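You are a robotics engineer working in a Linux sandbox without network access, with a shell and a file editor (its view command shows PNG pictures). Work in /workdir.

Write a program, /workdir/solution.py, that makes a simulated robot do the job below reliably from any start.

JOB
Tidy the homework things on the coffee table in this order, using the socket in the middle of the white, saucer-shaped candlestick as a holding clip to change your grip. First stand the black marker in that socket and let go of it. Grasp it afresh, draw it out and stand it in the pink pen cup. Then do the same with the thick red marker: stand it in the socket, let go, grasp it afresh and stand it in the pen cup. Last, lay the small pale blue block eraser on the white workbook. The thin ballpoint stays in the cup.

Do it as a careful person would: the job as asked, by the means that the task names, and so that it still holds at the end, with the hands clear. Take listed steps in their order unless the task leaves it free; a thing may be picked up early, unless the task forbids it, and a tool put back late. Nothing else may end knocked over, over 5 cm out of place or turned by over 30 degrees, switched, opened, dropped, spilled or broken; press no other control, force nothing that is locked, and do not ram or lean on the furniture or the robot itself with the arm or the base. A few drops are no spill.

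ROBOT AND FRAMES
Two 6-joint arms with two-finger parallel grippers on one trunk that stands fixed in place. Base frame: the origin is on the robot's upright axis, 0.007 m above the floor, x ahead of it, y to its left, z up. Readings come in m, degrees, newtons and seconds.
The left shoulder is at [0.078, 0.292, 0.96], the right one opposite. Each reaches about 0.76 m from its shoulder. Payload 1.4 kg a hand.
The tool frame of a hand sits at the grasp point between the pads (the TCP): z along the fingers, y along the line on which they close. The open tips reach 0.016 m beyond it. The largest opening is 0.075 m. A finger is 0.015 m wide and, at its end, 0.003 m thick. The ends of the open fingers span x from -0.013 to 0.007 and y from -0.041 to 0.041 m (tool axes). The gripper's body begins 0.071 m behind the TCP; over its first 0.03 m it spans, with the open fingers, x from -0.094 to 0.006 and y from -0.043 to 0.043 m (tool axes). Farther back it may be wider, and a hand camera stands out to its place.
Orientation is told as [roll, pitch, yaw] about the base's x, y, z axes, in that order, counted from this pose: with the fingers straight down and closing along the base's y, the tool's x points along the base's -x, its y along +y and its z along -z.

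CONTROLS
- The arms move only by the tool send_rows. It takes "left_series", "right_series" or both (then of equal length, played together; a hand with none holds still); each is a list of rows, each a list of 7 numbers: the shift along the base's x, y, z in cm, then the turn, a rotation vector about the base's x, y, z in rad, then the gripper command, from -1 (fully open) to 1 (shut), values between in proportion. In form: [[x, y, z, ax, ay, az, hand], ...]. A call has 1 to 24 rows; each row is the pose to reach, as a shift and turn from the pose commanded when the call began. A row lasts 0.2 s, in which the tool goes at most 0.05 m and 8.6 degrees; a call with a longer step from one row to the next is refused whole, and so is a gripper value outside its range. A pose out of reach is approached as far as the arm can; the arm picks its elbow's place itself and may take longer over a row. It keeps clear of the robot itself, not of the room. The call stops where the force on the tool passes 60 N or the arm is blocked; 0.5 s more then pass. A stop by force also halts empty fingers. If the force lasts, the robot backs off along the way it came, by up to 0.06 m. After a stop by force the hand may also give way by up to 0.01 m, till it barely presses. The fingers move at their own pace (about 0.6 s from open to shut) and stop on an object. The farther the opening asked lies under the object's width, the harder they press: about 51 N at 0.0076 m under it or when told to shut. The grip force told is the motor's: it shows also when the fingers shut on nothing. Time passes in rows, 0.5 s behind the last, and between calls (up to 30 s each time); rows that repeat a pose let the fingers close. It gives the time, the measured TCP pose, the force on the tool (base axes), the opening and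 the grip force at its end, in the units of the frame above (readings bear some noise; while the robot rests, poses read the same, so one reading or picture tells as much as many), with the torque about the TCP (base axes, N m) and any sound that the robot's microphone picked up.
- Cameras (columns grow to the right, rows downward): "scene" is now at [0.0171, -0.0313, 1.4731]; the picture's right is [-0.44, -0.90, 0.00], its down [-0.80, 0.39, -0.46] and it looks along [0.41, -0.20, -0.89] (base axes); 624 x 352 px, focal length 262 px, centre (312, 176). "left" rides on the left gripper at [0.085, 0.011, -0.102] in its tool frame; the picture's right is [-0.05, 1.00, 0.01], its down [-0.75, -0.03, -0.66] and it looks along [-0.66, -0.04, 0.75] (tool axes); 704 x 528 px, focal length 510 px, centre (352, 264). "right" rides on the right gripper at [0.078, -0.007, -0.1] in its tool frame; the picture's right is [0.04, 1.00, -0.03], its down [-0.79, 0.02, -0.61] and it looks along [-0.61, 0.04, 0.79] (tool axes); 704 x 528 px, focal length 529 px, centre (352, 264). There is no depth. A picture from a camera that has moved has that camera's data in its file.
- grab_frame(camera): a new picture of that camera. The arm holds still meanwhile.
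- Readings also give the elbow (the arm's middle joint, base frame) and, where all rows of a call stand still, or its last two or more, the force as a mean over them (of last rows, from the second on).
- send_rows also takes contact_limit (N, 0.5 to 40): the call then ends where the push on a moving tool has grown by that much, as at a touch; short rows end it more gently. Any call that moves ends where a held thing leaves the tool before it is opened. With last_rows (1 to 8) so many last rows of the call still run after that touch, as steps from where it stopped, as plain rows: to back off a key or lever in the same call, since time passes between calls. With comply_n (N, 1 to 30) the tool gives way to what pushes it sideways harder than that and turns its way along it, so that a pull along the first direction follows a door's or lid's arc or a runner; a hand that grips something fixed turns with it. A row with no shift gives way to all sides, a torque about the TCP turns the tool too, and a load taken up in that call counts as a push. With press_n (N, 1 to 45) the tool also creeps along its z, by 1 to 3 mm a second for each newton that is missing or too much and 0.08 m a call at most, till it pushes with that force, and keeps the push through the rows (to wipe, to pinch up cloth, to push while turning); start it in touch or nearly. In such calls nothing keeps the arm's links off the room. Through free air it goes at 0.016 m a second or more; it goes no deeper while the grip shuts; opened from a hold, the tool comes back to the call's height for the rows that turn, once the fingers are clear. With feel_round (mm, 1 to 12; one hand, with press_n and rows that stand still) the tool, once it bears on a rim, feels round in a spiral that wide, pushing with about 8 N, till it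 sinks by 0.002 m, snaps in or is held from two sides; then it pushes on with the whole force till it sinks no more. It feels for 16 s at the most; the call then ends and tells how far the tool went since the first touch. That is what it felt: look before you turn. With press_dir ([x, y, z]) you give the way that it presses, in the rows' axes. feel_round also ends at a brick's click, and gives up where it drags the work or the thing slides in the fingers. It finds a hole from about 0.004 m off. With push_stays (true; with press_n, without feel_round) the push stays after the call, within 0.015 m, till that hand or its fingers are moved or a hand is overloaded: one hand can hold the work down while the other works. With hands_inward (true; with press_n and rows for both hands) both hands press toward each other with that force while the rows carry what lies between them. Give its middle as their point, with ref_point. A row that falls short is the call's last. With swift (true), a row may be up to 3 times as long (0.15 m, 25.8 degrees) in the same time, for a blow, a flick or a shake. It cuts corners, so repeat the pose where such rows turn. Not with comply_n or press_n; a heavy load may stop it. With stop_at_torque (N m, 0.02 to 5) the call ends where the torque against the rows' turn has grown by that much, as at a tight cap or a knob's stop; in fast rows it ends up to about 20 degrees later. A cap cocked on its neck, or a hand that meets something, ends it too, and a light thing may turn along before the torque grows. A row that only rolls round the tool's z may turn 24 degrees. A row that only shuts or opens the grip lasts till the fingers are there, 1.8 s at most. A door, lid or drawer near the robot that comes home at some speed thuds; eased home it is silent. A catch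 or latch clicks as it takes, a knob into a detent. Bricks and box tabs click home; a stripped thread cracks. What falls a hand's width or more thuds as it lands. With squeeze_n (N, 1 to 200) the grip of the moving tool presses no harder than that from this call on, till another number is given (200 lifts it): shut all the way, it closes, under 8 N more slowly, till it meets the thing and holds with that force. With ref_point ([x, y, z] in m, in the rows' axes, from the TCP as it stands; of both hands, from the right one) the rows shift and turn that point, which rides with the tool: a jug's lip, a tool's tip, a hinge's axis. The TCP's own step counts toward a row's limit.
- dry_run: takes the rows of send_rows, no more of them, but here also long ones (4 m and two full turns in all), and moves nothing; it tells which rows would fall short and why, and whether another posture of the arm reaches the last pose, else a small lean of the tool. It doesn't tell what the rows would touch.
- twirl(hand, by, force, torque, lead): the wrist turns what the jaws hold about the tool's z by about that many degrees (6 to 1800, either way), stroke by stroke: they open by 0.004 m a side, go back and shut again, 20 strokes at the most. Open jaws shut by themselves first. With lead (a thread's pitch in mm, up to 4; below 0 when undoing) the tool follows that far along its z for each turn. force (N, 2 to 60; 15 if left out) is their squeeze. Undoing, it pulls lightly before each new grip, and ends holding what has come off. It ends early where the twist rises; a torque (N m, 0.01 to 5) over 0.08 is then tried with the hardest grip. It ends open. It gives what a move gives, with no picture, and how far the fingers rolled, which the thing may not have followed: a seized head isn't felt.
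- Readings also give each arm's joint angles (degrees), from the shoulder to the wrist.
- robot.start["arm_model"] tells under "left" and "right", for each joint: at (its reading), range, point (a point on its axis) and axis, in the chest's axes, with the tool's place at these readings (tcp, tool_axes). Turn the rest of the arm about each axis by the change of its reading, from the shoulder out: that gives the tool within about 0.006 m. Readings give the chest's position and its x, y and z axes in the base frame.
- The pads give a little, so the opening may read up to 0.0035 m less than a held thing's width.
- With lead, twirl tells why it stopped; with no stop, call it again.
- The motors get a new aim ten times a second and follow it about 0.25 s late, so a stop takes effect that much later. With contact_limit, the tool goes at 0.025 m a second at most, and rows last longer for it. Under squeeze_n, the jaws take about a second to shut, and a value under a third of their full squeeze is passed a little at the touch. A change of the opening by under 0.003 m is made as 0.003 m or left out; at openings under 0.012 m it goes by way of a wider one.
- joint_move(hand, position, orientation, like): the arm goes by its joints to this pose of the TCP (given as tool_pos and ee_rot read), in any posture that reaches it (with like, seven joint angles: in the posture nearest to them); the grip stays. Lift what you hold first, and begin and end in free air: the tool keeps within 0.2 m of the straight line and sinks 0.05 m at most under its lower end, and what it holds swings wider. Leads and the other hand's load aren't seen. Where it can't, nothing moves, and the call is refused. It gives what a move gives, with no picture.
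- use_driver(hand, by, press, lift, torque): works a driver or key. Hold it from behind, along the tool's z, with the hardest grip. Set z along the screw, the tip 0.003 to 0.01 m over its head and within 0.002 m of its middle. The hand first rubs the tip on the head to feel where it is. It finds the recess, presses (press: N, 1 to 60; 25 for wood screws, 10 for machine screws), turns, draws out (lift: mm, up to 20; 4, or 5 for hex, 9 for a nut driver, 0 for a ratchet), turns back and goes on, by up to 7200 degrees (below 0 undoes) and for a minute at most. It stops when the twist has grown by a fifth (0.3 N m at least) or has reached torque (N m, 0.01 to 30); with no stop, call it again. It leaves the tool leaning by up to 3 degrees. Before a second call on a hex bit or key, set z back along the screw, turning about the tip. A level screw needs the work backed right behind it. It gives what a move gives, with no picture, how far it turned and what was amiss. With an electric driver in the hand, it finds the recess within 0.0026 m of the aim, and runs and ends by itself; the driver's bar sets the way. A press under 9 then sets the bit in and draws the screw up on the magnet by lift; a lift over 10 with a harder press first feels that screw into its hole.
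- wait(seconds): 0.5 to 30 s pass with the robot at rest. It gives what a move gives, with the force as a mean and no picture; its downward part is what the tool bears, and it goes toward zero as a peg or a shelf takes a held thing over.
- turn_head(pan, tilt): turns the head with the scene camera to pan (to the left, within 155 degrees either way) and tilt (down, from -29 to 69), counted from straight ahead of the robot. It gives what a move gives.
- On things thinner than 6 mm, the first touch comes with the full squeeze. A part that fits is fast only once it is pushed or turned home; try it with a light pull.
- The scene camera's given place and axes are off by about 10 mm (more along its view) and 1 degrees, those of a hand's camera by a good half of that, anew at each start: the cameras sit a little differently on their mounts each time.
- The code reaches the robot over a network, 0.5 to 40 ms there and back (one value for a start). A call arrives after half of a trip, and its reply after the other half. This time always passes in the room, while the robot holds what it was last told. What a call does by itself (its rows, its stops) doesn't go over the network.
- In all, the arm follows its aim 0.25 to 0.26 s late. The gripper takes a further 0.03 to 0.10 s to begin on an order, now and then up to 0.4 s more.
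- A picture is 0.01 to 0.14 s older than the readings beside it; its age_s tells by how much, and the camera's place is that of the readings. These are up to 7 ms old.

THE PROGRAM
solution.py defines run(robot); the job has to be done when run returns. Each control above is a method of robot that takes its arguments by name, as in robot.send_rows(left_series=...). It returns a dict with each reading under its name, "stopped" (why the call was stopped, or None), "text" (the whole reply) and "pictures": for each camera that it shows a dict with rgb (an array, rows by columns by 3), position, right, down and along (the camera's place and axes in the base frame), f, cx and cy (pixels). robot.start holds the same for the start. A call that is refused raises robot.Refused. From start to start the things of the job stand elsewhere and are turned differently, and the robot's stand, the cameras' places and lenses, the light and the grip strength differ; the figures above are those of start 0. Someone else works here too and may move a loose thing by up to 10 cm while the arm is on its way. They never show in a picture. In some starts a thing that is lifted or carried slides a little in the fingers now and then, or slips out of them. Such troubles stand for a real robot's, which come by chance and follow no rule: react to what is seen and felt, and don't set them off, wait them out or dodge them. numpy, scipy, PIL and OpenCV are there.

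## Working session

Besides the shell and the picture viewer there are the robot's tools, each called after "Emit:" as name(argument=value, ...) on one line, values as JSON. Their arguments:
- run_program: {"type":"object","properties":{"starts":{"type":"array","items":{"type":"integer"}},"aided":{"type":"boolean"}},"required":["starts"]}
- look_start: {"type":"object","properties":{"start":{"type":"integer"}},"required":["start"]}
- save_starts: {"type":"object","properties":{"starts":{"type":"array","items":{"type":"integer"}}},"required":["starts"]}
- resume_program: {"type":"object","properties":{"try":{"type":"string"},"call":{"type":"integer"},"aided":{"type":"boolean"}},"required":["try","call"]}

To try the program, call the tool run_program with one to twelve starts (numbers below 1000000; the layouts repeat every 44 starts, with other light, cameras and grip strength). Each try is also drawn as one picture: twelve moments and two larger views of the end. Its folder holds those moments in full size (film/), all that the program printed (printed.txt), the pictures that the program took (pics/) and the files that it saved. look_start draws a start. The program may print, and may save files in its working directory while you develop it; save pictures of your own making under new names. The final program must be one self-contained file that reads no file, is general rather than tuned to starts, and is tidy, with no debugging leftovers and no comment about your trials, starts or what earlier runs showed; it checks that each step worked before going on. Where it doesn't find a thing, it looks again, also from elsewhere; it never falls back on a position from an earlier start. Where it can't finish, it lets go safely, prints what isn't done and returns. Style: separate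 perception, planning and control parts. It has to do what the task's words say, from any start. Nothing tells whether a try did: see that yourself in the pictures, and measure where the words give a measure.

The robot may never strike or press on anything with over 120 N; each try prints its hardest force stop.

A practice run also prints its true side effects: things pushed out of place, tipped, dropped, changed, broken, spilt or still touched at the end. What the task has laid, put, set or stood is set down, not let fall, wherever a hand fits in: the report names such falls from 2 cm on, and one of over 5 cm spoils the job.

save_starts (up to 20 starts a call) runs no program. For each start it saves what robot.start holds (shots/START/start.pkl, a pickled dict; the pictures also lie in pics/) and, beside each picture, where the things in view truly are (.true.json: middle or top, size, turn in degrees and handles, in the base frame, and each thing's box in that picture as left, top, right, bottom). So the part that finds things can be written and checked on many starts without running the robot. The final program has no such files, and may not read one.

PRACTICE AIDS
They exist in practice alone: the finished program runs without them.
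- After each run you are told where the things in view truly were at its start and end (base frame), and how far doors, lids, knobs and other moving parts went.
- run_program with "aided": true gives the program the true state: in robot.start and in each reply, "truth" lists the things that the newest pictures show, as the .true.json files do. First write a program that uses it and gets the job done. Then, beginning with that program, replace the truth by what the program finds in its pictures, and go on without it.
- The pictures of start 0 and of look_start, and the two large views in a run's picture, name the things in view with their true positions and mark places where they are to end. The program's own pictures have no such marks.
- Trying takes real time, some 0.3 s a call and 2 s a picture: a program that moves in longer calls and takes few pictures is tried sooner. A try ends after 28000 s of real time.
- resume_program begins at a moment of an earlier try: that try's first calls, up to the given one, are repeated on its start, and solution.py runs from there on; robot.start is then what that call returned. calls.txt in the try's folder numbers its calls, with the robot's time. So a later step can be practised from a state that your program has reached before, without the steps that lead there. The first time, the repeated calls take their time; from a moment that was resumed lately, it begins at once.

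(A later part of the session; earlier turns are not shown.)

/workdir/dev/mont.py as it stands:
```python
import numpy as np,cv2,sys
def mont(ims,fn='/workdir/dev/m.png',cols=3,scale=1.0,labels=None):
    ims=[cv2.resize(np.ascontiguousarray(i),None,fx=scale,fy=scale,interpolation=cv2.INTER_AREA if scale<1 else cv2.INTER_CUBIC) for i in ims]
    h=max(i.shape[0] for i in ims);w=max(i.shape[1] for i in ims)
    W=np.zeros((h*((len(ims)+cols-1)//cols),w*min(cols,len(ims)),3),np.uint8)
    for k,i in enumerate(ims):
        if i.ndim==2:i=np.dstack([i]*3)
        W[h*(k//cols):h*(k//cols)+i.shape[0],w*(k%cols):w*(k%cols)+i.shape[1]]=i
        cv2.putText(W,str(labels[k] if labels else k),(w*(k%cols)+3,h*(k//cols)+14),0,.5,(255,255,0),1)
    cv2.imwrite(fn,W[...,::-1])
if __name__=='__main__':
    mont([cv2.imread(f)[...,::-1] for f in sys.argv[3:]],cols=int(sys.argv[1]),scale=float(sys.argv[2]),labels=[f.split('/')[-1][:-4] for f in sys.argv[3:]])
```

```bash
cd /workdir/dev && cat parts/p4_plan.py
```

```text
# ======================================================================================
# Planning, 1: free space, routes and viewpoints
# ======================================================================================

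RANDOM = np.random.default_rng(0)
FINGERS_DOWN = turn(np.pi * Y)
FINGERTIP = np.array([0.005, 0.0, 0.0155])
ENOUGH = 0.012  # clearance or reach margin beyond which a plan gets no better

# The hand as balls (x, y, z, radius) in mm; a finger's y counts from its pad. Fingertips and
# loads are meant to touch things, so their balls are smaller by ENOUGH.
FINGER_BALLS = np.array([(2, 1.5, 13, -10), (0, 3, -2, -8), (-16, 3, -2, -8), (0, 6, -22, 4),
                         (-34, 5, -24, 5), (-2, 11, -48, 13), (-32, 9, -50, 13), (-60, 6, -48, 12),
                         (-85, 6, -60, 13), (-4, 13, -72, 14), (-45, 10, -72, 14)]) / 1000
BODY_BALLS = np.array([(x, y, -88, 24) for x in (-76, -44, -12) for y in (-25, 25)]
                      + [(-44, 0, z, 43) for z in (-115, -155, -190)] + [(40, 0, -115, 18)]) / 1000


class Space:
    """The room that one arm has, with its present load and a given opening."""

    def __init__(self, arm, world, opening=None, without=(), loaded=True):
        self.side, self.floor = arm.side, world.table.height()
        self.capsules = world.capsules(without) + [(0 * Z, 0.85 * Z, 0.09)]
        self.capsules.append((*(np.outer([-0.4, 0.4], Y) + [STAND_EDGE_X - 0.03, 0, STAND_Z]), 0.013))
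        other = [origin(f) for f in arm_frames(arm.other.side, arm.other.joints())]
        self.capsules += [(a, b, 0.065) for a, b in zip(other, other[1:])]
        finger = FINGER_BALLS + [0, (arm.opening if opening is None else opening) / 2, 0, 0]
        balls = [finger, finger * [1, -1, 1, 1], BODY_BALLS, np.r_[origin(arm.mount()), 0.022]]
        load = arm.load
        if load and loaded:
            extent = load.kind.extent()
            spine = np.outer(np.linspace(-0.5, 0.5, 15), np.eye(3)[extent.argmax()] * np.ptp(extent))
            middle = (load.kind.corners.min(0) + load.kind.corners.max(0)) / 2
            balls.append(np.c_[place(load.local(), spine + middle), np.full(15, extent.min() / 2 - ENOUGH)])
        self.balls = np.vstack(balls)

    def clearance(self, q):
        elbow, wrist, _, tool = arm_frames(self.side, q)
        forearm = np.linspace(origin(elbow), origin(wrist), 5, axis=-2)
        centres = np.concatenate([place(tool, self.balls[:, :3]), forearm], -2)
        distance = centres[..., 2] - self.floor
        for a, b, radius in self.capsules:
            distance = np.minimum(distance, segment_distance(centres, a, b) - radius)
        return (distance - np.r_[self.balls[:, 3], [0.04] * 5]).min(-1)

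    def ease(self, *stages, enough=ENOUGH):
        """For stacks of tool poses: the least of reach margin and clearance over the stages."""
        joints = [joints_for(self.side, poses) for poses in stages]
        ease = np.min([np.minimum(reach_margin(self.side, q) * 2, enough) for q in joints], 0)
        for q in joints:
            open_ = ease > -0.001
            if open_.any():
                ease[open_] = np.minimum(ease[open_], self.clearance(q[open_]))
        return ease

    def route(self, start, goal):
        """Joint waypoints of a short way that keeps well clear, and its least clearance."""
        best = np.linspace(start, goal, 4)
        for count, spread in ((1, 0), (120, 1.0), (60, 0.4), (60, 0.2)):
            paths = np.repeat(best[None], count, 0)
            if spread == 1.0:
                paths[1:, 1:3] = start + times(RANDOM.uniform([0, 0.6], [0.4, 1], (count - 1, 2)), goal - start)
                paths[1:, 1:3] += times(RANDOM.uniform(0, 1, (count - 1, 2)), np.array([0, -35, 25, 10, 0, 0]) * DEG)
            noise = RANDOM.normal(0, np.array([5, 7, 9, 9, 6, 6]) * DEG, (count - 1, 2, 6))
            paths[1:, 1:3] += spread * noise * RANDOM.uniform(0.1, 1, (count - 1, 1, 1))
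            q = np.linspace(paths[:, :-1], paths[:, 1:], 10, axis=2).reshape(count, -1, 6)
            steps = norm(np.gradient(q, axis=1) * [0.5, 0.5, 0.4, 0.25, 0.2, 0.12])
            clearance = self.clearance(q)
            tight = np.maximum(0.055 - clearance, 0) / 0.02
            strained = np.maximum(0.004 - reach_margin(self.side, q), 0) / 0.002
            cost = (steps * (1 + tight ** 4 + strained ** 2)).sum(1)
            best, least = paths[cost.argmin()], clearance[cost.argmin()].min()
            if count == 1 and cost[0] < 1.1 * steps.sum():
                break
        return best[1:], least


def viewpoints(arm, world, points, distances, tilts, count=5000):
    """Reachable joint poses whose picture would show the points.

    Gives the joints, the camera poses and the share of the points in plain view.
    """
    view = arm.blank_view()
    roomy = cv2.erode(view.free, np.ones((25, 25)), borderValue=0)
    middle = (points.min(0) + points.max(0)) / 2
    lean = times(np.tan(RANDOM.uniform(*tilts, count) * DEG), heading(RANDOM.uniform(0, 7, count)))
    ray = unit(lean - Z)
    aim = view.rays(view.centre + RANDOM.uniform([-110, -190], [110, 10], (count, 2)))
    cameras = (shift(middle - times(RANDOM.uniform(*distances, count), ray)) @ swing(-Z, ray) @ FINGERS_DOWN
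               @ turn(times(RANDOM.uniform(-np.pi, np.pi, count), Z)) @ swing(aim, Z))
    tools = cameras @ inverse(arm.mount())
    usable = Space(arm, world).ease(tools, enough=0.05) > 0.03
    cameras, tools = cameras[usable], tools[usable]
    if not len(tools):
        raise Setback('no viewpoint is in reach')
    shown = sample(roomy, view.pixels(place(inverse(cameras), points)), cv2.INTER_NEAREST) > 0
    if CUP in world.things:
        cup = world.things[CUP].position()
        sight = np.linspace(points[None], origin(cameras)[:, None], 12)
        behind = (segment_distance(sight, cup + 0.03 * Z, cup + 0.1 * Z) < 0.05).any(0)
        shown &= ~behind | (norm((points - cup) * LEVEL) < 0.07) & (points[:, 2] > cup[2] + 0.04)
    return joints_for(arm.side, tools), cameras, shown.mean(-1)


def plan_view(arm, world, points, distances=(0.22, 0.42), tilts=(0, 35), unlike=None):
    """Joints for a near, steep view of the points; from another side than the view `unlike`."""
    q, cameras, shown = viewpoints(arm, world, points, distances, tilts)
    offset = origin(cameras) - points.mean(0)
    merit = 6 * shown - 3 * norm(offset) + 3 * unit(offset)[:, 2] - 0.12 * norm(q - arm.joints())
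    if unlike is not None:
        merit += 4 * np.minimum(norm(unit(offset) - unit(origin(unlike.camera()) - points.mean(0))), 0.3)
    return q[merit.argmax()]


def plan_calibration(arm, world, count):
    """Views of the candlestick and the cup from postures that differ as much as possible."""
    points = np.vstack([world.things[CANDLESTICK].corners()[::2], world.things[CUP].corners()[::8]])
    q, _, shown = viewpoints(arm, world, points, (0.25, 0.48), (0, 42), count=12000)
    q = q[shown >= min(0.9, np.quantile(shown, 0.7))]
    chosen = [q[norm(q - arm.joints()).argmin()]]
    while len(chosen) < count:
        gaps = norm((q[:, None] - chosen) * [1.5, 1.5, 1.2, 1, 1, 0.45]).min(1)
        chosen.append(q[gaps.argmax()])
    tours = np.array([[chosen[0], *rest] for rest in itertools.permutations(chosen[1:])])
    return tours[abs(np.diff(tours, axis=1)).max(-1).sum(1).argmin()]


def parked(side):
    return np.array([SIDES[side] * 48, 22, 108, 38, 0, 0]) * DEG


# ======================================================================================
# Planning, 2: grips and places
# ======================================================================================

class Grips:
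    """Tool poses in a thing's frame, how much each is disliked, and each one's ease later on."""

    def __init__(self, poses, dislike):
        self.poses, self.dislike = poses, dislike
        self.later = {side: np.full(len(poses), ENOUGH) for side in SIDES}


def pen_grip(height, slant, pad):
    """The tool's pose on a pen that rises along z from the origin; slant 0 is from above."""
    return shift(times(height, Z)) @ turn(times(np.pi - slant, Y)) @ turn(np.pi * Z) @ shift(-pad)


def lying_grips(pen, end, height, slant, bank):
    """Grips on a lying pen, in its footing; height counts from the plain (1) or cap end (-1)."""
    pad = FINGERTIP - pen.radius * (times(np.cos(slant), X) + times(np.sin(slant), Z))
    upright = pen_grip(height, slant, pad)
    lying = turn(times((1 - end) * np.pi / 2, Z)) @ pen.rest @ shift(-pen.length / 2 * Z)
    return lying @ turn(times(bank, Z)) @ upright, upright


def socket_stances(world):
    """Poses for the lower end of a pen in the socket, and how much each is disliked."""
    leans = np.vstack([0 * X] + [tilt * DEG * heading(np.arange(6) * 60 * DEG) for tilt in (3, 6)])
    lean, spin = grid(np.arange(len(leans)), np.arange(0, 360, 6) * DEG)
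    floor = world.things[CANDLESTICK].position() + SOCKET_FLOOR * Z
    return shift(floor) @ turn(leans[lean]) @ turn(times(spin, Z)), 0.3 * norm(leans[lean]) ** 2


def socket_ease(space, tools):
    return space.ease(tools, shift(0.06 * Z) @ tools, shift(0.03 * Z) @ tools @ shift(-0.04 * Z))


def grips_for_socket(arms, world, pen):
    """Grips on a lying marker from which the hand can turn it upright and see its lower end."""
    heights = np.arange(pen.length - 0.095, pen.length - 0.044, 0.01)
    slants = np.arange(50, 81, 6) * DEG
    end, bank, height, slant = grid([1, -1], np.array([-9, 0, 9]) * DEG, heights, slants)
    poses, upright = lying_grips(pen, end, height, slant, bank)
    grips = Grips(poses, 0.003 * (end < 0) + 0.012 * abs(bank) + 0.03 * (slant - 63 * DEG) ** 2
                  + 0.04 * abs(height - heights[1]))
    stances, dislike = socket_stances(world)
    for side, arm in arms.items():
        space = Space(arm, world, 0.06, without=[pen])
        tools = stances @ upright[:len(heights) * len(slants), None]
        grips.later[side] = np.tile((socket_ease(space, tools) - dislike).max(1), 6)
    return grips


def grips_for_carrying(kind):
    """Grips from above on a lying marker or on the eraser."""
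    if kind is ERASER:
        end, slant, bank = grid([0, np.pi], np.arange(-40, 41, 10) * DEG, np.array([-8, 0, 8]) * DEG)
        poses = (shift(0.007 * Z) @ turn(times(end, Z)) @ turn(times(bank, X)) @ turn(times(slant, Y))
                 @ FINGERS_DOWN @ shift([0.002, 0, -0.015]))
        return Grips(poses, 0.004 * abs(slant) + 0.02 * abs(bank))
    end, off, slant, bank = grid([1, -1], [-0.03, 0, 0.03], np.array([55, 70, 85, 100]) * DEG,
                                 np.array([-9, 0, 9]) * DEG)
    return Grips(lying_grips(kind, end, kind.length / 2 + off, slant, bank)[0],
                 0.04 * abs(off) + 0.012 * abs(bank) + 0.002 * abs(slant - 75 * DEG))


def lowering_ease(space, tools):
    return space.ease(tools, shift(0.05 * Z) @ tools)


def workbook_spots(world):
    """Footings for the eraser well inside the workbook, and how much each is disliked."""
    x, y, yaw = grid(np.linspace(-0.09, 0.09, 7), np.linspace(-0.05, 0.05, 5), np.arange(0, 360, 20) * DEG)
    spots = shift(np.c_[x, y, 0 * x + WORKBOOK.extent()[2]]) @ turn(times(yaw, Z))
    return footing(world.things[WORKBOOK]) @ spots, 0.06 * np.hypot(x, 1.5 * y)


def grips_for_workbook(arms, world):
    grips = grips_for_carrying(ERASER)
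    spots, dislike = workbook_spots(world)
    for side, arm in arms.items():
        space = Space(arm, world, 0.045, without=[ERASER, WORKBOOK])
        grips.later[side] = (lowering_ease(space, spots @ grips.poses[:, None]) - dislike).max(1)
    return grips


def pick_opening(world, kind):
    """Wide for tolerance, but narrow where the fingers must pass close to a neighbour."""
    if kind is ERASER:
        return 0.045
    middle = world.things[kind].position()
    gap = min(segment_distance(middle, a, b) - radius for a, b, radius in world.capsules([kind]))
    return float(np.clip(2 * gap - 0.014, 0.023, 0.036))


def pick_merits(arm, world, kind, footings, grips):
    """For each footing and grip, how good it is to pick the thing up so with this arm."""
    space = Space(arm, world, pick_opening(world, kind), without=[kind])
    later = grips.later[arm.side]
    merits = np.full((len(footings), len(later)), -1.0)
    if (later > 0).any():
        ease = lowering_ease(space, footings[:, None] @ grips.poses[later > 0])
        merits[:, later > 0] = np.minimum(ease, later[later > 0]) + 0.2 * (ease + later[later > 0] - 2 * ENOUGH)
    return merits - grips.dislike - 0.001 * (not arm.calibration.done)


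def plan_pick(arms, world, kind, grips):
    """The best (merit, arm, grip) for a thing as it lies."""
    here = footing(world.things[kind])[None]
    options = [(pick_merits(arm, world, kind, here, grips)[0], arm) for arm in arms.values()]
    merits, arm = max(options, key=lambda option: option[0].max())
    return merits.max(), arm, grips.poses[merits.argmax()]


def free_spots(world, kind, count):
    """Footings clear of the other things, between places where the table is known to bear."""
    hull = cv2.convexHull(np.array(world.supported, np.float32)[:, :2].copy())
    tries = RANDOM.uniform(hull.min((0, 1)), hull.max((0, 1)), (30 * count, 2))
    inside = np.array([cv2.pointPolygonTest(hull, tuple(p), True) for p in tries]) > 0.005
    centres = np.c_[tries[inside], np.full(inside.sum(), world.table.height())]
    spots = shift(centres) @ turn(times(RANDOM.uniform(-np.pi, np.pi, len(centres)), Z))
    spine = place(spots, np.outer(np.linspace(-0.5, 0.5, 11), kind.extent().max() * X) + 0.008 * Z)
    room = np.min([segment_distance(spine, a, b) - r for a, b, r in world.capsules([kind])], (0, 2))
    roomy = np.argsort(-np.minimum(room, 0.025), kind='stable')[:count]
    return spots[roomy], room[roomy]


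def plan_relay(arms, world, kind, grips):
    """The best (merit, arm, grip, footing) to lay a thing where the wanted grip is in reach."""
    spots, room = free_spots(world, kind, 900)
    onward = np.max([pick_merits(arm, world, kind, spots, grips).max(1) for arm in arms.values()], 0)
    onward = np.minimum(onward, room - 0.012) + 0.03 * np.minimum(room - 0.05, 0)
    carrying = grips_for_carrying(kind)
    options = []
    for arm in arms.values():
        merits = pick_merits(arm, world, kind, np.r_[footing(world.things[kind])[None], spots], carrying)
        stages = np.broadcast_arrays(merits[:1], merits[1:], onward[:, None])
        merits = 0.8 * np.min(stages, 0) + 0.2 * np.mean(stages, 0)
        spot, grip = np.unravel_index(merits.argmax(), merits.shape)
        options.append((merits.max(), arm, carrying.poses[grip], spots[spot]))
    return max(options, key=lambda option: option[0])


def cup_stances(world, pen, count=6):
    """Poses for a pen's lower end in the cup, clear of wall and other pens, and their dislike."""
    foot_way, foot_out, top_way, top_out = grid(np.arange(12) * 30 * DEG, [0.003, 0.007, 0.0105],
                                                np.arange(18) * 20 * DEG, [0.008, 0.016, 0.022])
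    foot = times(foot_out, heading(foot_way)) + CUP_FLOOR * Z
    lean = unit(times(top_out, heading(top_way)) + CUP_TOP * Z - foot)
    stances = shift(world.things[CUP].position() + foot) @ swing(Z, lean)
    spine = place(stances, np.outer(np.linspace(0.006, 0.23, 30), Z))
    room = np.minimum(CUP_FLOOR_RADIUS + 0.002 - foot_out, CUP_TOP_RADIUS - 0.002 - top_out) - pen.radius
    for other in world.pens_in(CUP):
        distance = segment_distance(spine, *pen_ends(other.pose(), other.kind)).min(1)
        room = np.minimum(room, distance - pen.radius - other.kind.radius)
    dislike = 0.01 * np.arccos(lean[:, 2]) - room
    best = [np.where(top_way == way, dislike, 1).argmin() for way in np.unique(top_way)]
    best = sorted(best, key=lambda i: dislike[i])[:count]
    stance, spin = grid(best, np.arange(0, 360, 12) * DEG)
    return stances[stance] @ turn(times(spin, Z)), 1.5 * (dislike[stance] - dislike.min())


CUP_HOVER = CUP_TOP + 0.025


def cup_ease(arm, world, pen, stances, grip):
    space = Space(arm, world, 0.035, without=[pen, CUP], loaded=False)
    return space.ease(stances @ shift(CUP_HOVER * Z) @ grip, stances @ grip)


def lower_end(body):
    """The frame at a standing pen's lower end, with z up along the pen."""
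    low, high = sorted(pen_ends(body.pose(), body.kind), key=lambda end: end[2])
    return shift(low) @ swing(Z, unit(high - low))


def plan_regrasp(arms, world, pen):
    """The best (merit, arm, grip) near the top of the pen in the socket, with the cup in mind."""
    slants = np.array([-55, -40, -25, -12, 0, 10, 20, 32, 44, 56, 66]) * DEG
    hides_end = np.exp(-((slants - 38 * DEG) / (14 * DEG)) ** 2) + 1.2 * (slants < 0)
    upright = pen_grip(pen.length - 0.026 + 0 * slants, slants, np.array([-0.004, 0, 0.004]))
    grips = turn(times(np.arange(0, 360, 10) * DEG, Z)) @ upright[:, None]
    foot = lower_end(world.things[pen])
    stances, dislike = cup_stances(world, pen)
    options = []
    for arm in arms.values():
        later = (cup_ease(arm, world, pen, stances, upright[:, None]) - dislike).max(1)[:, None]
        space = Space(arm, world, 0.045, without=[pen])
        now = space.ease(foot @ grips, foot @ grips @ shift(-0.06 * Z), shift(origin(foot) + 0.06 * Z) @ grips)
        twist = norm(joints_for(arm.side, foot @ grips)[..., 4:])
        merits = (0.8 * np.minimum(now, later) + 0.1 * (now + later) - 0.0005 * twist
                  - (0.005 * hides_end + 0.001 * abs(slants - 10 * DEG))[:, None]
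                  - 0.002 * (not arm.calibration.done))
        options.append((merits.max(), arm, grips.reshape(-1, 4, 4)[merits.argmax()]))
    return max(options, key=lambda option: option[0])
```

```bash
cd /workdir/dev && cat parts/p6_job.py
```

```text
# ======================================================================================
# The job
# ======================================================================================

GOOD_PLAN = 0.004


class Scout:
    """Looks about with the head and the hands, and keeps the world up to date."""

    def __init__(self, robot, arms, world):
        self.robot, self.arms, self.world = robot, arms, world

    def travel(self, arm, joints):
        """Take an arm to these joints by a clear way, with the other arm parked."""
        if norm(arm.other.joints() - parked(arm.other.side)) > 0.3 and norm(joints - parked(arm.side)) > 0.3:
            self.travel(arm.other, parked(arm.other.side))
        space = Space(arm, self.world)
        waypoints, clearance = space.route(arm.joints(), joints)
        if clearance < min(0, space.clearance(arm.joints())) - 0.003:
            raise Setback(f'the {arm.side} arm has no clear way')
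        arm.follow(waypoints)

    def go(self, arm, pose):
        self.travel(arm, joints_for(arm.side, pose))

    def park(self):
        for arm in sorted(self.arms.values(), key=lambda arm: -arm.pose()[2, 3]):
            if norm(arm.joints() - parked(arm.side)) > 0.3:
                self.travel(arm, parked(arm.side))

    def scene_view(self, toward=None):
        if toward is not None:
            self.robot.turn_head(pan=float(np.arctan2(toward[1], toward[0]) / DEG), tilt=66)
        view = SceneView(self.robot.grab_frame(camera='scene')['pictures']['scene'], self.world.scene_mount)
        stand = [(STAND_EDGE_X, -0.4), (STAND_EDGE_X, 0.4), (-0.1, 0.4), (-0.1, -0.4)]
        view.hide(view.project(np.c_[stand, [STAND_Z] * 4]), margin=1)
        for arm in self.arms.values():
            links = [arm_root(arm.side)] + [origin(f) for f in arm_frames(arm.side, arm.joints())]
            for link, radius in zip(zip(links, links[1:]), (0.04, 0.04, 0.04, 0.035)):
                distance = norm(np.mean(link, 0) - origin(view.camera()))
                view.hide(view.project(np.array(link)), margin=int(radius / distance * view.focal))
        return view

    def survey(self):
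        """Find the things roughly with the head camera, beginning with the cup."""
        world = self.world
        self.park()
        for pan in (0, -40, 40, -80, 80):
            view = self.scene_view(heading(pan * DEG))
            cup = world.detect(view, CUP, 0.5 * heading(pan * DEG), 0.45)
            candlestick = cup and world.detect(view, CANDLESTICK, cup.position(), 0.3, least=0.4)
            if candlestick:
                break
        else:
            raise Setback('the pen cup and the candlestick are not in sight')
        others = [world.detect(view, kind, cup.position(), radius, least=0.55)
                  for kind, radius in ((WORKBOOK, 0.48), (ERASER, 0.33), (RED, 0.3))]
        for found in filter(None, [cup, candlestick, *others]):
            world.sighted(found, view, same_within=0)
        world.refine()
        self.calibrate(self.nearest_arm(world.things[CANDLESTICK].position()))
        world.supported += list(world.things[CANDLESTICK].corners()) + [world.things[CUP].position()]

    def nearest_arm(self, point):
        return min(self.arms.values(),
                   key=lambda arm: norm((point - arm_root(arm.side)) * LEVEL) - 0.18 * arm.calibration.done)

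    def calibrate(self, arm):
        """Learn an arm's errors from views of its fingers, the candlestick and the cup."""
        if arm.calibration.done:
            return
        world, views = self.world, []
        arm.open()
        for joints in plan_calibration(arm, world, 6):
            self.travel(arm, joints)
            views.append(arm.look())
        world.sightings += fit_fingers(views)
        seen = 0
        for view in views:
            view.hide_hand()
            for kind in (CANDLESTICK, CUP):
                found = world.detect(view, kind, world.things[kind].position(), 0.09, UNSURE_LIFTS)
                seen += bool(found) and world.sighted(found, view, same_within=0.15)
        world.refine()
        if seen < 6:
            raise Setback(f'the {arm.side} camera did not see the candlestick and the cup')
        arm.calibration.done = True

    def look_at(self, arm, points, **wishes):
        self.calibrate(arm)
        self.travel(arm, plan_view(arm, self.world, points, **wishes))
        return arm.look()

    def confirm(self, view, kind, within=0.012, radius=0.05, lifts=(0.0,)):
        """Look for a thing near its believed place; tells whether it is still there."""
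        found = self.world.detect(view, kind, self.world.things[kind].position(), radius, lifts)
        same = bool(found) and self.world.sighted(found, view, within)
        self.world.refine()
        return same

    def find(self, kind, arm=None):
        """Find a resting thing with a hand camera, till two pictures agree on its place."""
        world = self.world
        last = world.things.get(kind) or world.things.get(RED if kind is BLACK else BLACK)
        cup = world.things[CUP].position()
        areas = [last.position()] * bool(last) + [cup + 0.2 * heading(a * DEG) for a in (200, 140, 20, -40, 90, -90)]
        view = None
        for _ in range(14):
            if kind in world.things:
                points = world.things[kind].corners()
                ends = points[[0, -1]] if isinstance(kind, Pen) else points
                view = self.look_at(arm or self.nearest_arm(points.mean(0)), np.vstack(np.linspace(ends, ends[::-1], 5)),
                                    unlike=view, distances=(0.22, 0.42 + 0.12 * (kind is WORKBOOK)))
                believed = world.things[kind]
                if self.confirm(view, kind, within=0.015, radius=0.06):
                    world.supported.append(world.things[kind].position())
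                    return
                if world.things[kind] is not believed:
                    continue
                centre = world.things.pop(kind).position()
            elif areas:
                centre = np.r_[areas.pop(0)[:2], world.table.height()]
                points = centre + np.vstack([r * heading(np.arange(12) * 30 * DEG) for r in (0.05, 0.1, 0.15)])
                view = self.look_at(arm or self.nearest_arm(centre), points, distances=(0.35, 0.52))
            else:
                break
            found = world.detect(view, kind, centre, 0.2)
            if found:
                world.sighted(found, view, same_within=0)
        raise Setback(f'the {kind.name} is not to be found')

    def find_standing(self, arm, pens, holder):
        """Find how these pens lean in a holder, from two sides; gives the views."""
        world = self.world
        base = world.things[holder].position()
        ring = heading(np.arange(12) * 30 * DEG)
        points = base + np.vstack([0.05 * ring + 0.01 * Z, 0.04 * ring + 0.12 * Z, 0.045 * ring + 0.18 * Z])
        views = []
        for _ in range(5):
            view = self.look_at(arm, points, distances=(0.25, 0.38), tilts=(4, 22), unlike=views[0] if views else None)
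            if self.confirm(view, holder, within=0.008, radius=0.12):
                views.append(view)
            else:
                views = [view]
            if len(views) == 2:
                break
        for pen in pens:
            cap_up = pen not in world.things or world.things[pen].pose()[2, 2] > 0
            world.things.pop(pen, None)
            found = world.detect_standing(views, pen, holder, cap_up)
            if found:
                world.things[pen] = found
        return views


class Job:
    def __init__(self, robot):
        self.arms = {side: Arm(robot, side) for side in SIDES}
        self.arms['left'].other, self.arms['right'].other = self.arms['right'], self.arms['left']
        self.world = World()
        self.scout = Scout(robot, self.arms, self.world)

    def pick(self, arm, kind, grip):
        """Take a resting thing off the table."""
        world, scout = self.world, self.scout
        scout.calibrate(arm)
        scout.go(arm, shift(0.06 * Z) @ footing(world.things[kind]) @ grip)
        if not scout.confirm(arm.look(), kind, radius=0.025):
            raise Setback(f'the {kind.name} is not where it was')
        arm.open(pick_opening(world, kind))
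        goal = footing(world.things[kind]) @ grip
        arm.settle(shift(0.03 * Z) @ goal)
        if kind is ERASER:
            arm.glide(goal)
        else:
            arm.glide(shift(0.012 * Z) @ goal)
            arm.touch_down(arm.pose()[2, 3] - goal[2, 3], beyond=0.008)
        arm.grasp(world.things[kind])
        del world.things[kind]
        arm.glide(shift(0.05 * Z) @ arm.pose())

    def lay(self, arm, spot):
        """Set the load down on a footing and let go."""
        kind = arm.load.kind
        goal = spot @ kind.rest @ inverse(arm.load.local())
        arm.glide(shift(0.012 * Z) @ goal)
        arm.touch_down(arm.pose()[2, 3] - goal[2, 3], beyond=0.02)
        arm.open(arm.opening + 0.018)
        self.world.things[kind] = self.world.resting(kind, origin(spot), turn_of(spot)[2], 0.002,
                                                     spot[2, 3] - self.world.table.height())
        arm.glide(shift(0.06 * Z) @ arm.pose())
        arm.open()

    def fetch(self, kind, grips_wanted):
        """Take a thing in one of the wanted grips, first laying it elsewhere if none is in reach."""
        for _ in range(3):
            self.scout.find(kind)
            grips = grips_wanted()
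            merit, arm, grip = plan_pick(self.arms, self.world, kind, grips)
            relay = plan_relay(self.arms, self.world, kind, grips) if merit < GOOD_PLAN else [-1]
            if max(merit, relay[0]) < -0.006:
                break
            if merit > relay[0] - 0.002:
                self.pick(arm, kind, grip)
                return arm
            _, arm, grip, spot = relay
            self.pick(arm, kind, grip)
            self.scout.go(arm, shift(0.05 * Z) @ spot @ grip)
            self.lay(arm, spot)
        raise Setback(f'the {kind.name} cannot be reached')

    def check_load(self, arm, view):
        """Measure how the held marker sits in the fingers."""
        load = arm.load
        guesses = []
        for angle, slide in zip(*grid(np.arange(-16, 17, 2) * DEG, np.arange(-0.024, 0.025, 0.006))):
            guess = Held(load.kind, shift(0.006 * Z) @ turn(angle * Y) @ shift(-0.006 * Z) @ load.local() @ shift(slide * Z))
            guesses.append((Outline(guess, view).score(2) - 0.1 * abs(angle) - abs(slide), guess))
        guesses = [guess for _, guess in sorted(guesses, key=lambda g: -g[0])[:4]]
        arm.load = best_fit(guesses, [view], 0.3) or load
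        view.hide(Outline(arm.load, view).pixels, margin=3)

    def stand_in_socket(self, arm):
        world, scout, pen = self.world, self.scout, arm.load.kind

        def tip():
            held = arm.load.local()
            low, high = sorted(pen_ends(held, pen), key=lambda end: end[0] - end[2])
            up = unit(high - low)
            return frame(np.transpose([np.cross(axis(held, 1), up), axis(held, 1), up]), low)

        stances, dislike = socket_stances(world)
        ease = socket_ease(Space(arm, world, 0.06, loaded=False), stances @ inverse(tip())) - dislike
        twist = norm(joints_for(arm.side, stances @ inverse(tip()))[:, 5:])
        stance = shift(-world.things[CANDLESTICK].position()) @ stances[(ease - 0.0005 * twist).argmax()]

        def above(height):
            return shift(world.things[CANDLESTICK].position()) @ stance @ shift(height * Z) @ inverse(tip())

        scout.go(arm, above(0.07))
        for height in (0.05, 0.038):
            view = arm.look()
            self.check_load(arm, view)
            if not scout.confirm(view, CANDLESTICK, within=0.02):
                raise Setback('the candlestick is not where it was')
            arm.settle(above(height), origin(tip()))
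        arm.glide(above(0.026))
        deeper = arm.touch_down(arm.pose()[2, 3] - above(0)[2, 3], 0.03, -axis(stance, 2))
        if deeper < -0.018:
            arm.glide(above(0.07))
            raise Setback(f'the {pen.name} did not go into the socket')
        cap_up = (arm.pose() @ arm.load.local())[2, 2] > 0
        arm.open()
        world.things[pen] = world.standing(pen, CANDLESTICK, SOCKET_FLOOR * Z, Z, cap_up)
        arm.glide(shift(0.02 * Z) @ arm.pose() @ shift(-0.06 * Z))

    def regrasp(self, arm, pen):
        """Grasp the marker in the socket afresh and draw it out."""
        world, scout = self.world, self.scout
        scout.find_standing(arm, [BALLPOINT] + [BLACK] * (pen is RED), CUP)
        views = scout.find_standing(arm, [pen], CANDLESTICK)
        if pen not in world.things:
            raise Setback(f'the {pen.name} does not stand in the socket')
        merit, arm, grip = plan_regrasp(self.arms, world, pen)
        scout.calibrate(arm)
        body = world.things[pen]
        scout.go(arm, lower_end(body) @ grip @ shift(-0.06 * Z))
        view = arm.look()
        if not scout.confirm(view, CANDLESTICK) or not best_fit([body], views + [view], 0.35):
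            raise Setback(f'the {pen.name} is not where it was')
        arm.open(0.045)
        foot = lower_end(body)
        arm.settle(foot @ grip)
        arm.grasp(body)
        del world.things[pen]
        pivot = world.things[CANDLESTICK].position() + 0.02 * Z
        upright = shift(pivot) @ swing(axis(foot, 2), Z) @ shift(-pivot) @ arm.pose()
        arm.glide(shift(0.004 * Z) @ upright, pace=0.3)
        arm.glide(shift(0.06 * Z) @ upright)
        return arm

    def stand_in_cup(self, arm):
        world, scout, pen = self.world, self.scout, arm.load.kind

        def tip():
            held = arm.load.local()
            low, high = sorted(pen_ends(held, pen), key=lambda end: end[0] - end[2])
            up = unit(high - low)
            return frame(np.transpose([np.cross(axis(held, 1), up), axis(held, 1), up]), low)

        stances, dislike = cup_stances(world, pen)
        ease = cup_ease(arm, world, pen, stances, inverse(tip())) - dislike
        change = norm(joints_for(arm.side, stances @ inverse(tip())) - arm.joints())
        stance = shift(-world.things[CUP].position()) @ stances[(ease - 0.0005 * change).argmax()]

        def above(height):
            return shift(world.things[CUP].position()) @ stance @ shift(height * Z) @ inverse(tip())

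        scout.go(arm, above(CUP_HOVER))
        view = arm.look()
        self.check_load(arm, view)
        if Outline(world.things[CUP], view).visible.mean() < 0.4:
            view = scout.scene_view()
        if not scout.confirm(view, CUP, within=0.02):
            raise Setback('the pen cup is not where it was')
        arm.settle(above(CUP_TOP + 0.005), origin(tip()))
        arm.glide(above(0.08))
        arm.glide(above(0.04))
        deeper = arm.touch_down(arm.pose()[2, 3] - above(0)[2, 3], 0.02, -axis(stance, 2))
        cap_up = (arm.pose() @ arm.load.local())[2, 2] > 0
        arm.open(0.035)
        world.things[pen] = world.standing(pen, CUP, origin(stance), axis(stance, 2), cap_up)
        arm.glide(shift(0.03 * Z) @ arm.pose() @ shift(-0.04 * Z))
        arm.open()

    def lay_on_workbook(self, arm):
        world, scout = self.world, self.scout
        spots, dislike = workbook_spots(world)
        tools = spots @ inverse(arm.load.local())
        ease = lowering_ease(Space(arm, world, 0.045, without=[WORKBOOK], loaded=False), tools) - dislike
        best = (ease - 0.0005 * norm(joints_for(arm.side, tools) - arm.joints())).argmax()
        scout.go(arm, shift(0.05 * Z) @ tools[best])
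        self.lay(arm, spots[best])

    def run(self):
        self.scout.survey()
        for kind in (ERASER, RED):
            self.scout.find(kind)
        self.world.supported.append(self.world.things[WORKBOOK].position())
        for pen in (BLACK, RED):
            arm = self.fetch(pen, lambda: grips_for_socket(self.arms, self.world, pen))
            self.stand_in_socket(arm)
            self.stand_in_cup(self.regrasp(arm, pen))
        self.lay_on_workbook(self.fetch(ERASER, lambda: grips_for_workbook(self.arms, self.world)))
        self.scout.park()


def run(robot):
    try:
        Job(robot).run()
    except Setback as setback:
        print('Not done:', setback)
```

```bash
cd /workdir/dev && cat ed.py replay.py ins.py lib.py t_plan.py; ls /workdir /workdir/runs 2>/dev/null | head -80
```

```text
import glob
def sub(a,b,n=1):
    hit=[f for f in glob.glob('/workdir/dev/parts/p*.py') if a in open(f).read()]
    assert len(hit)==1,(len(hit),a[:80]);s=open(hit[0]).read();assert n==0 or s.count(a)==n,(s.count(a),a[:80]);open(hit[0],'w').write(s.replace(a,b))
def redef(head,new):
    """replace the def/class that starts with this line"""
    hit=[f for f in glob.glob('/workdir/dev/parts/p*.py') if '\n'+head in open(f).read()];assert len(hit)==1,(hit,head)
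    L=open(hit[0]).read().split('\n');I=[i for i,l in enumerate(L) if l.startswith(head)];assert len(I)==1,head;i=I[0];ind=len(head)-len(head.lstrip());j=i+1
    while j<len(L) and (not L[j].strip() or len(L[j])-len(L[j].lstrip())>ind): j+=1
    k=j
    while not L[k-1].strip(): k-=1
    open(hit[0],'w').write('\n'.join(L[:i]+(new.strip('\n').split('\n')+L[k:] if new.strip() else L[j:])))
"""replay.py RUN [calls...]  : replays a run's own program on its log; draws the beliefs into the pictures"""
import pickle,glob,sys,os,cv2,numpy as np,truth as tr
from mont import mont
np.set_printoptions(precision=1,suppress=True,linewidth=220)
def folder(r): return sorted(glob.glob(f'/workdir/runs/{r}*') if '_' in r or r[0]=='0' and len(r)==3 else glob.glob(f'/workdir/runs/*_start{r}'))[-1]
class End(BaseException): pass
class Fake:
    Refused=ValueError
    def __init__(s,d,hook=None,stop=1e9):
        s.d=d;s.L=pickle.load(open(d+'/log.pkl','rb'));s.i=0;s.hook=hook;s.stop=stop;s.T={};s.P=sorted(glob.glob(d+'/pics/*.png'),key=lambda f:int(f.split('/')[-1].split('_')[0]))[3:];s.start=s.get(0)
    def get(s,i):
        r=s.L[i][2];tr.parse(r.get('truth',[]),s.T)
        for c,p in r['pictures'].items(): p['rgb']=np.ascontiguousarray(cv2.imread(s.P.pop(0) if i else f'{s.d}/pics/000_{c}.png')[...,::-1])
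        return r
    def __getattr__(s,n):
        def call(**k):
            if s.hook: s.hook(s)
            s.i+=1
            if s.i>=len(s.L) or s.i>s.stop: raise End
            if s.L[s.i][0]!=n: print('diverged at',s.i,n);raise End
            return s.get(s.i)
        return call
def draw(G,view,bodies,k=1,gamma=.75):
    im=np.clip((view.rgb/255.)**gamma*255,0,255).astype(np.uint8);im=cv2.resize(im,None,fx=k,fy=k,interpolation=cv2.INTER_CUBIC)
    for b in bodies:
        o=G['Outline'](b,view)
        for u,v in zip(o.pixels,o.visible):
            x,y=np.clip((u+.5)*k-.5,-9,9999).astype(int)
            if 0<=x<im.shape[1] and 0<=y<im.shape[0]: im[y:y+2,x:x+2]=(0,255,0) if v else (0,160,255)
    return im
def replay(r,on_view=None,stop=1e9,src=None):
    d=folder(r);G={};code=open(src or d+'/solution.py').read();exec(compile(code,src or d+'/solution.py','exec'),G);V={};init=G['View'].__init__;J=[]
    def vi(v,p): init(v,p);V[F.i]=v
    G['View'].__init__=vi
    def hook(F):
        if F.i and F.i in V and on_view: on_view(G,J[0],F,V[F.i])
    F=Fake(d,hook,stop);J.append(G['Job'](G['Tap'](F)))
    try: J[0].run();hook(F)
    except End: pass
    except G['Setback'] as e: hook(F)
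    return G,J[0],F,V
if __name__=='__main__':
    want=[int(a) for a in sys.argv[2:]];ims=[];lab=[]
    def on_view(G,J,F,v):
        if want and F.i not in want: return
        B=list(J.world.things.values())
        if hasattr(v,'calibration'): B+=[b for b in [J.arms[v.calibration.side].load] if b]
        ims.append(draw(G,v,B)[:450]);lab.append(F.i)
    replay(sys.argv[1],on_view,max(want) if want else 1e9);n=len(ims)
    mont(ims,cols=2 if n<=4 else 3 if n<=9 else 4 if n<=20 else 5,scale=1 if n<=4 else .75 if n<=9 else .55 if n<=20 else .45,labels=lab)
from replay import *
from scipy.spatial.transform import Rotation as Rot
def tends(t):
    a=(Rot.from_euler('z',t['yaw'],degrees=True)*Rot.from_euler('x',t['tilt'],degrees=True)).apply([0,0,1]);return t['centre']-a*t['size'][2]/2,a
if __name__=='__main__':
  ims=[]
  def on_view(G,J,F,v):
    if not hasattr(v,'calibration'): return
    a=J.arms[v.calibration.side];W=J.world
    if not a.load: return
    t=F.T['black' if a.load.kind is G['BLACK'] else 'red'];S=np.array(F.T['white candlestick_top']['top']);c=W.things[G['CANDLESTICK']];Se=c.position()+[0,0,.005];P=a.load.pose(v)
    print(F.i,t,'\n true centre',(t['centre']-S)*1000,'est',(P[:3,3]-Se)*1000,'axis',P[:3,2]*57.3,'est tip',(G['pen_ends'](P,a.load.kind)[0]-Se)*1000,'err',a.load.error.value*1000,'slack',v.slack.value*573,getattr(a.load,'score',0),'size',a.load.kind.size.value*100)
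    m=[G['Body'](G['Kind']('m',G['lathe'](p),'x',None),c,np.eye(4),[0]*6) for p in((.0165,.035),(.011,.028))];im=draw(G,v,m+[a.load,c],k=4,gamma=1.3);u=(v.project(Se[None])[0]*4).astype(int);ims.append(im[max(0,u[1]-400):u[1]+150,u[0]-200:u[0]+200])
  for r in sys.argv[1:]: G,J,F,V=replay(r,on_view)
  mont(ims,cols=4)
import pickle,glob,time,sys,os,truth as tr
from mont import mont
for _f in sorted(glob.glob('/workdir/dev/parts/p*.py')): exec(compile(open(_f).read(),_f,'exec'))
np.set_printoptions(precision=1,suppress=True,linewidth=220)
def told(st,c): return frame(Rotation.from_euler('xyz',st[c+'_ee_rot'],degrees=True).as_matrix()@np.diag([-1.,1,-1]),st[c+'_tool_pos'])
KN={'black':BLACK,'red':RED,'eraser':ERASER,'workbook':WORKBOOK,'pen cup':CUP,'white candlestick_top':CANDLESTICK,'ballpoint pen':BALLPOINT}
def tpos(T,n): return np.array(T[n].get('centre') or T[n]['top'])
def draw(view,bodies,k=1,gamma=.7):
    im=np.clip((view.rgb/255.)**gamma*255,0,255).astype(np.uint8);im[view.free==0]//=2
    im=cv2.resize(im,None,fx=k,fy=k,interpolation=cv2.INTER_CUBIC)
    for b in bodies:
        if b is None: continue
        for u in (b if isinstance(b,Outline) else Outline(b,view)).pixels:
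            x,y=((u+.5)*k).astype(int)
            if 0<=x<im.shape[1] and 0<=y<im.shape[0]: im[y:y+2,x:x+2]=(0,255,0)
    return im
from lib import *
class R: pass
def setup(s):
    T=tr.truth(s);r=R();r.start=tr.start(s);A={k:Arm(r,k) for k in SIDES};A['left'].other=A['right'];A['right'].other=A['left']
    for k,a in A.items(): a.told_joints=parked(k)
    W=World();W.table.error.value[0]=T['coffee table']['foot_top_z'][1]-.43
    for n,k in KN.items():
        if k is BALLPOINT or n not in T: continue
        W.things[k]=W.resting(k,tpos(T,n),np.radians(T[n]['yaw']-(90 if n in('red','black','eraser') else 0)),.001);W.supported.append(tpos(T,n))
    W.supported+=list(W.things[CANDLESTICK].corners())
    return T,A,W
if __name__=='__main__':
  for s in range(int(sys.argv[1]),44,2):
    T,A,W=setup(s);o=f'{s:2d}';t=time.time()
    for k in (BLACK,RED,ERASER):
        if k not in W.things: continue
        g=grips_for_workbook(A,W) if k is ERASER else grips_for_socket(A,W,k)
        m,a,G=plan_pick(A,W,k,g);o+=f' | {a.side[0]}{m*1000:5.1f} {"D" if G[0,0]<0 and k is not ERASER else " "}{np.degrees(np.arcsin(-G[2,2])):2.0f}'
        if m<.004:
            m,a,G,S=plan_relay(A,W,k,g);o+=f' relay {a.side[0]}{m*1000:4.1f}'
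        else:o+=' '*12
        if k is not ERASER:
            W.things[k]=W.standing(k,CANDLESTICK,.005*Z,unit(Z+.22*heading(s)),True);m,a,G=plan_regrasp(A,W,k);o+=f' re {a.side[0]}{m*1000:4.1f} {np.degrees(np.arccos(-G[2,2])):2.0f}';del W.things[k]
    print(o,'%.0fs'%(time.time()-t))
/workdir:
dev
pics
runs
shots
solution.py
start0

/workdir/runs:
004_start7
005_start0
006_start16
006_start2
006_start23
007_start0
008_start0
009_start4
010_start16
010_start23
010_start4
```

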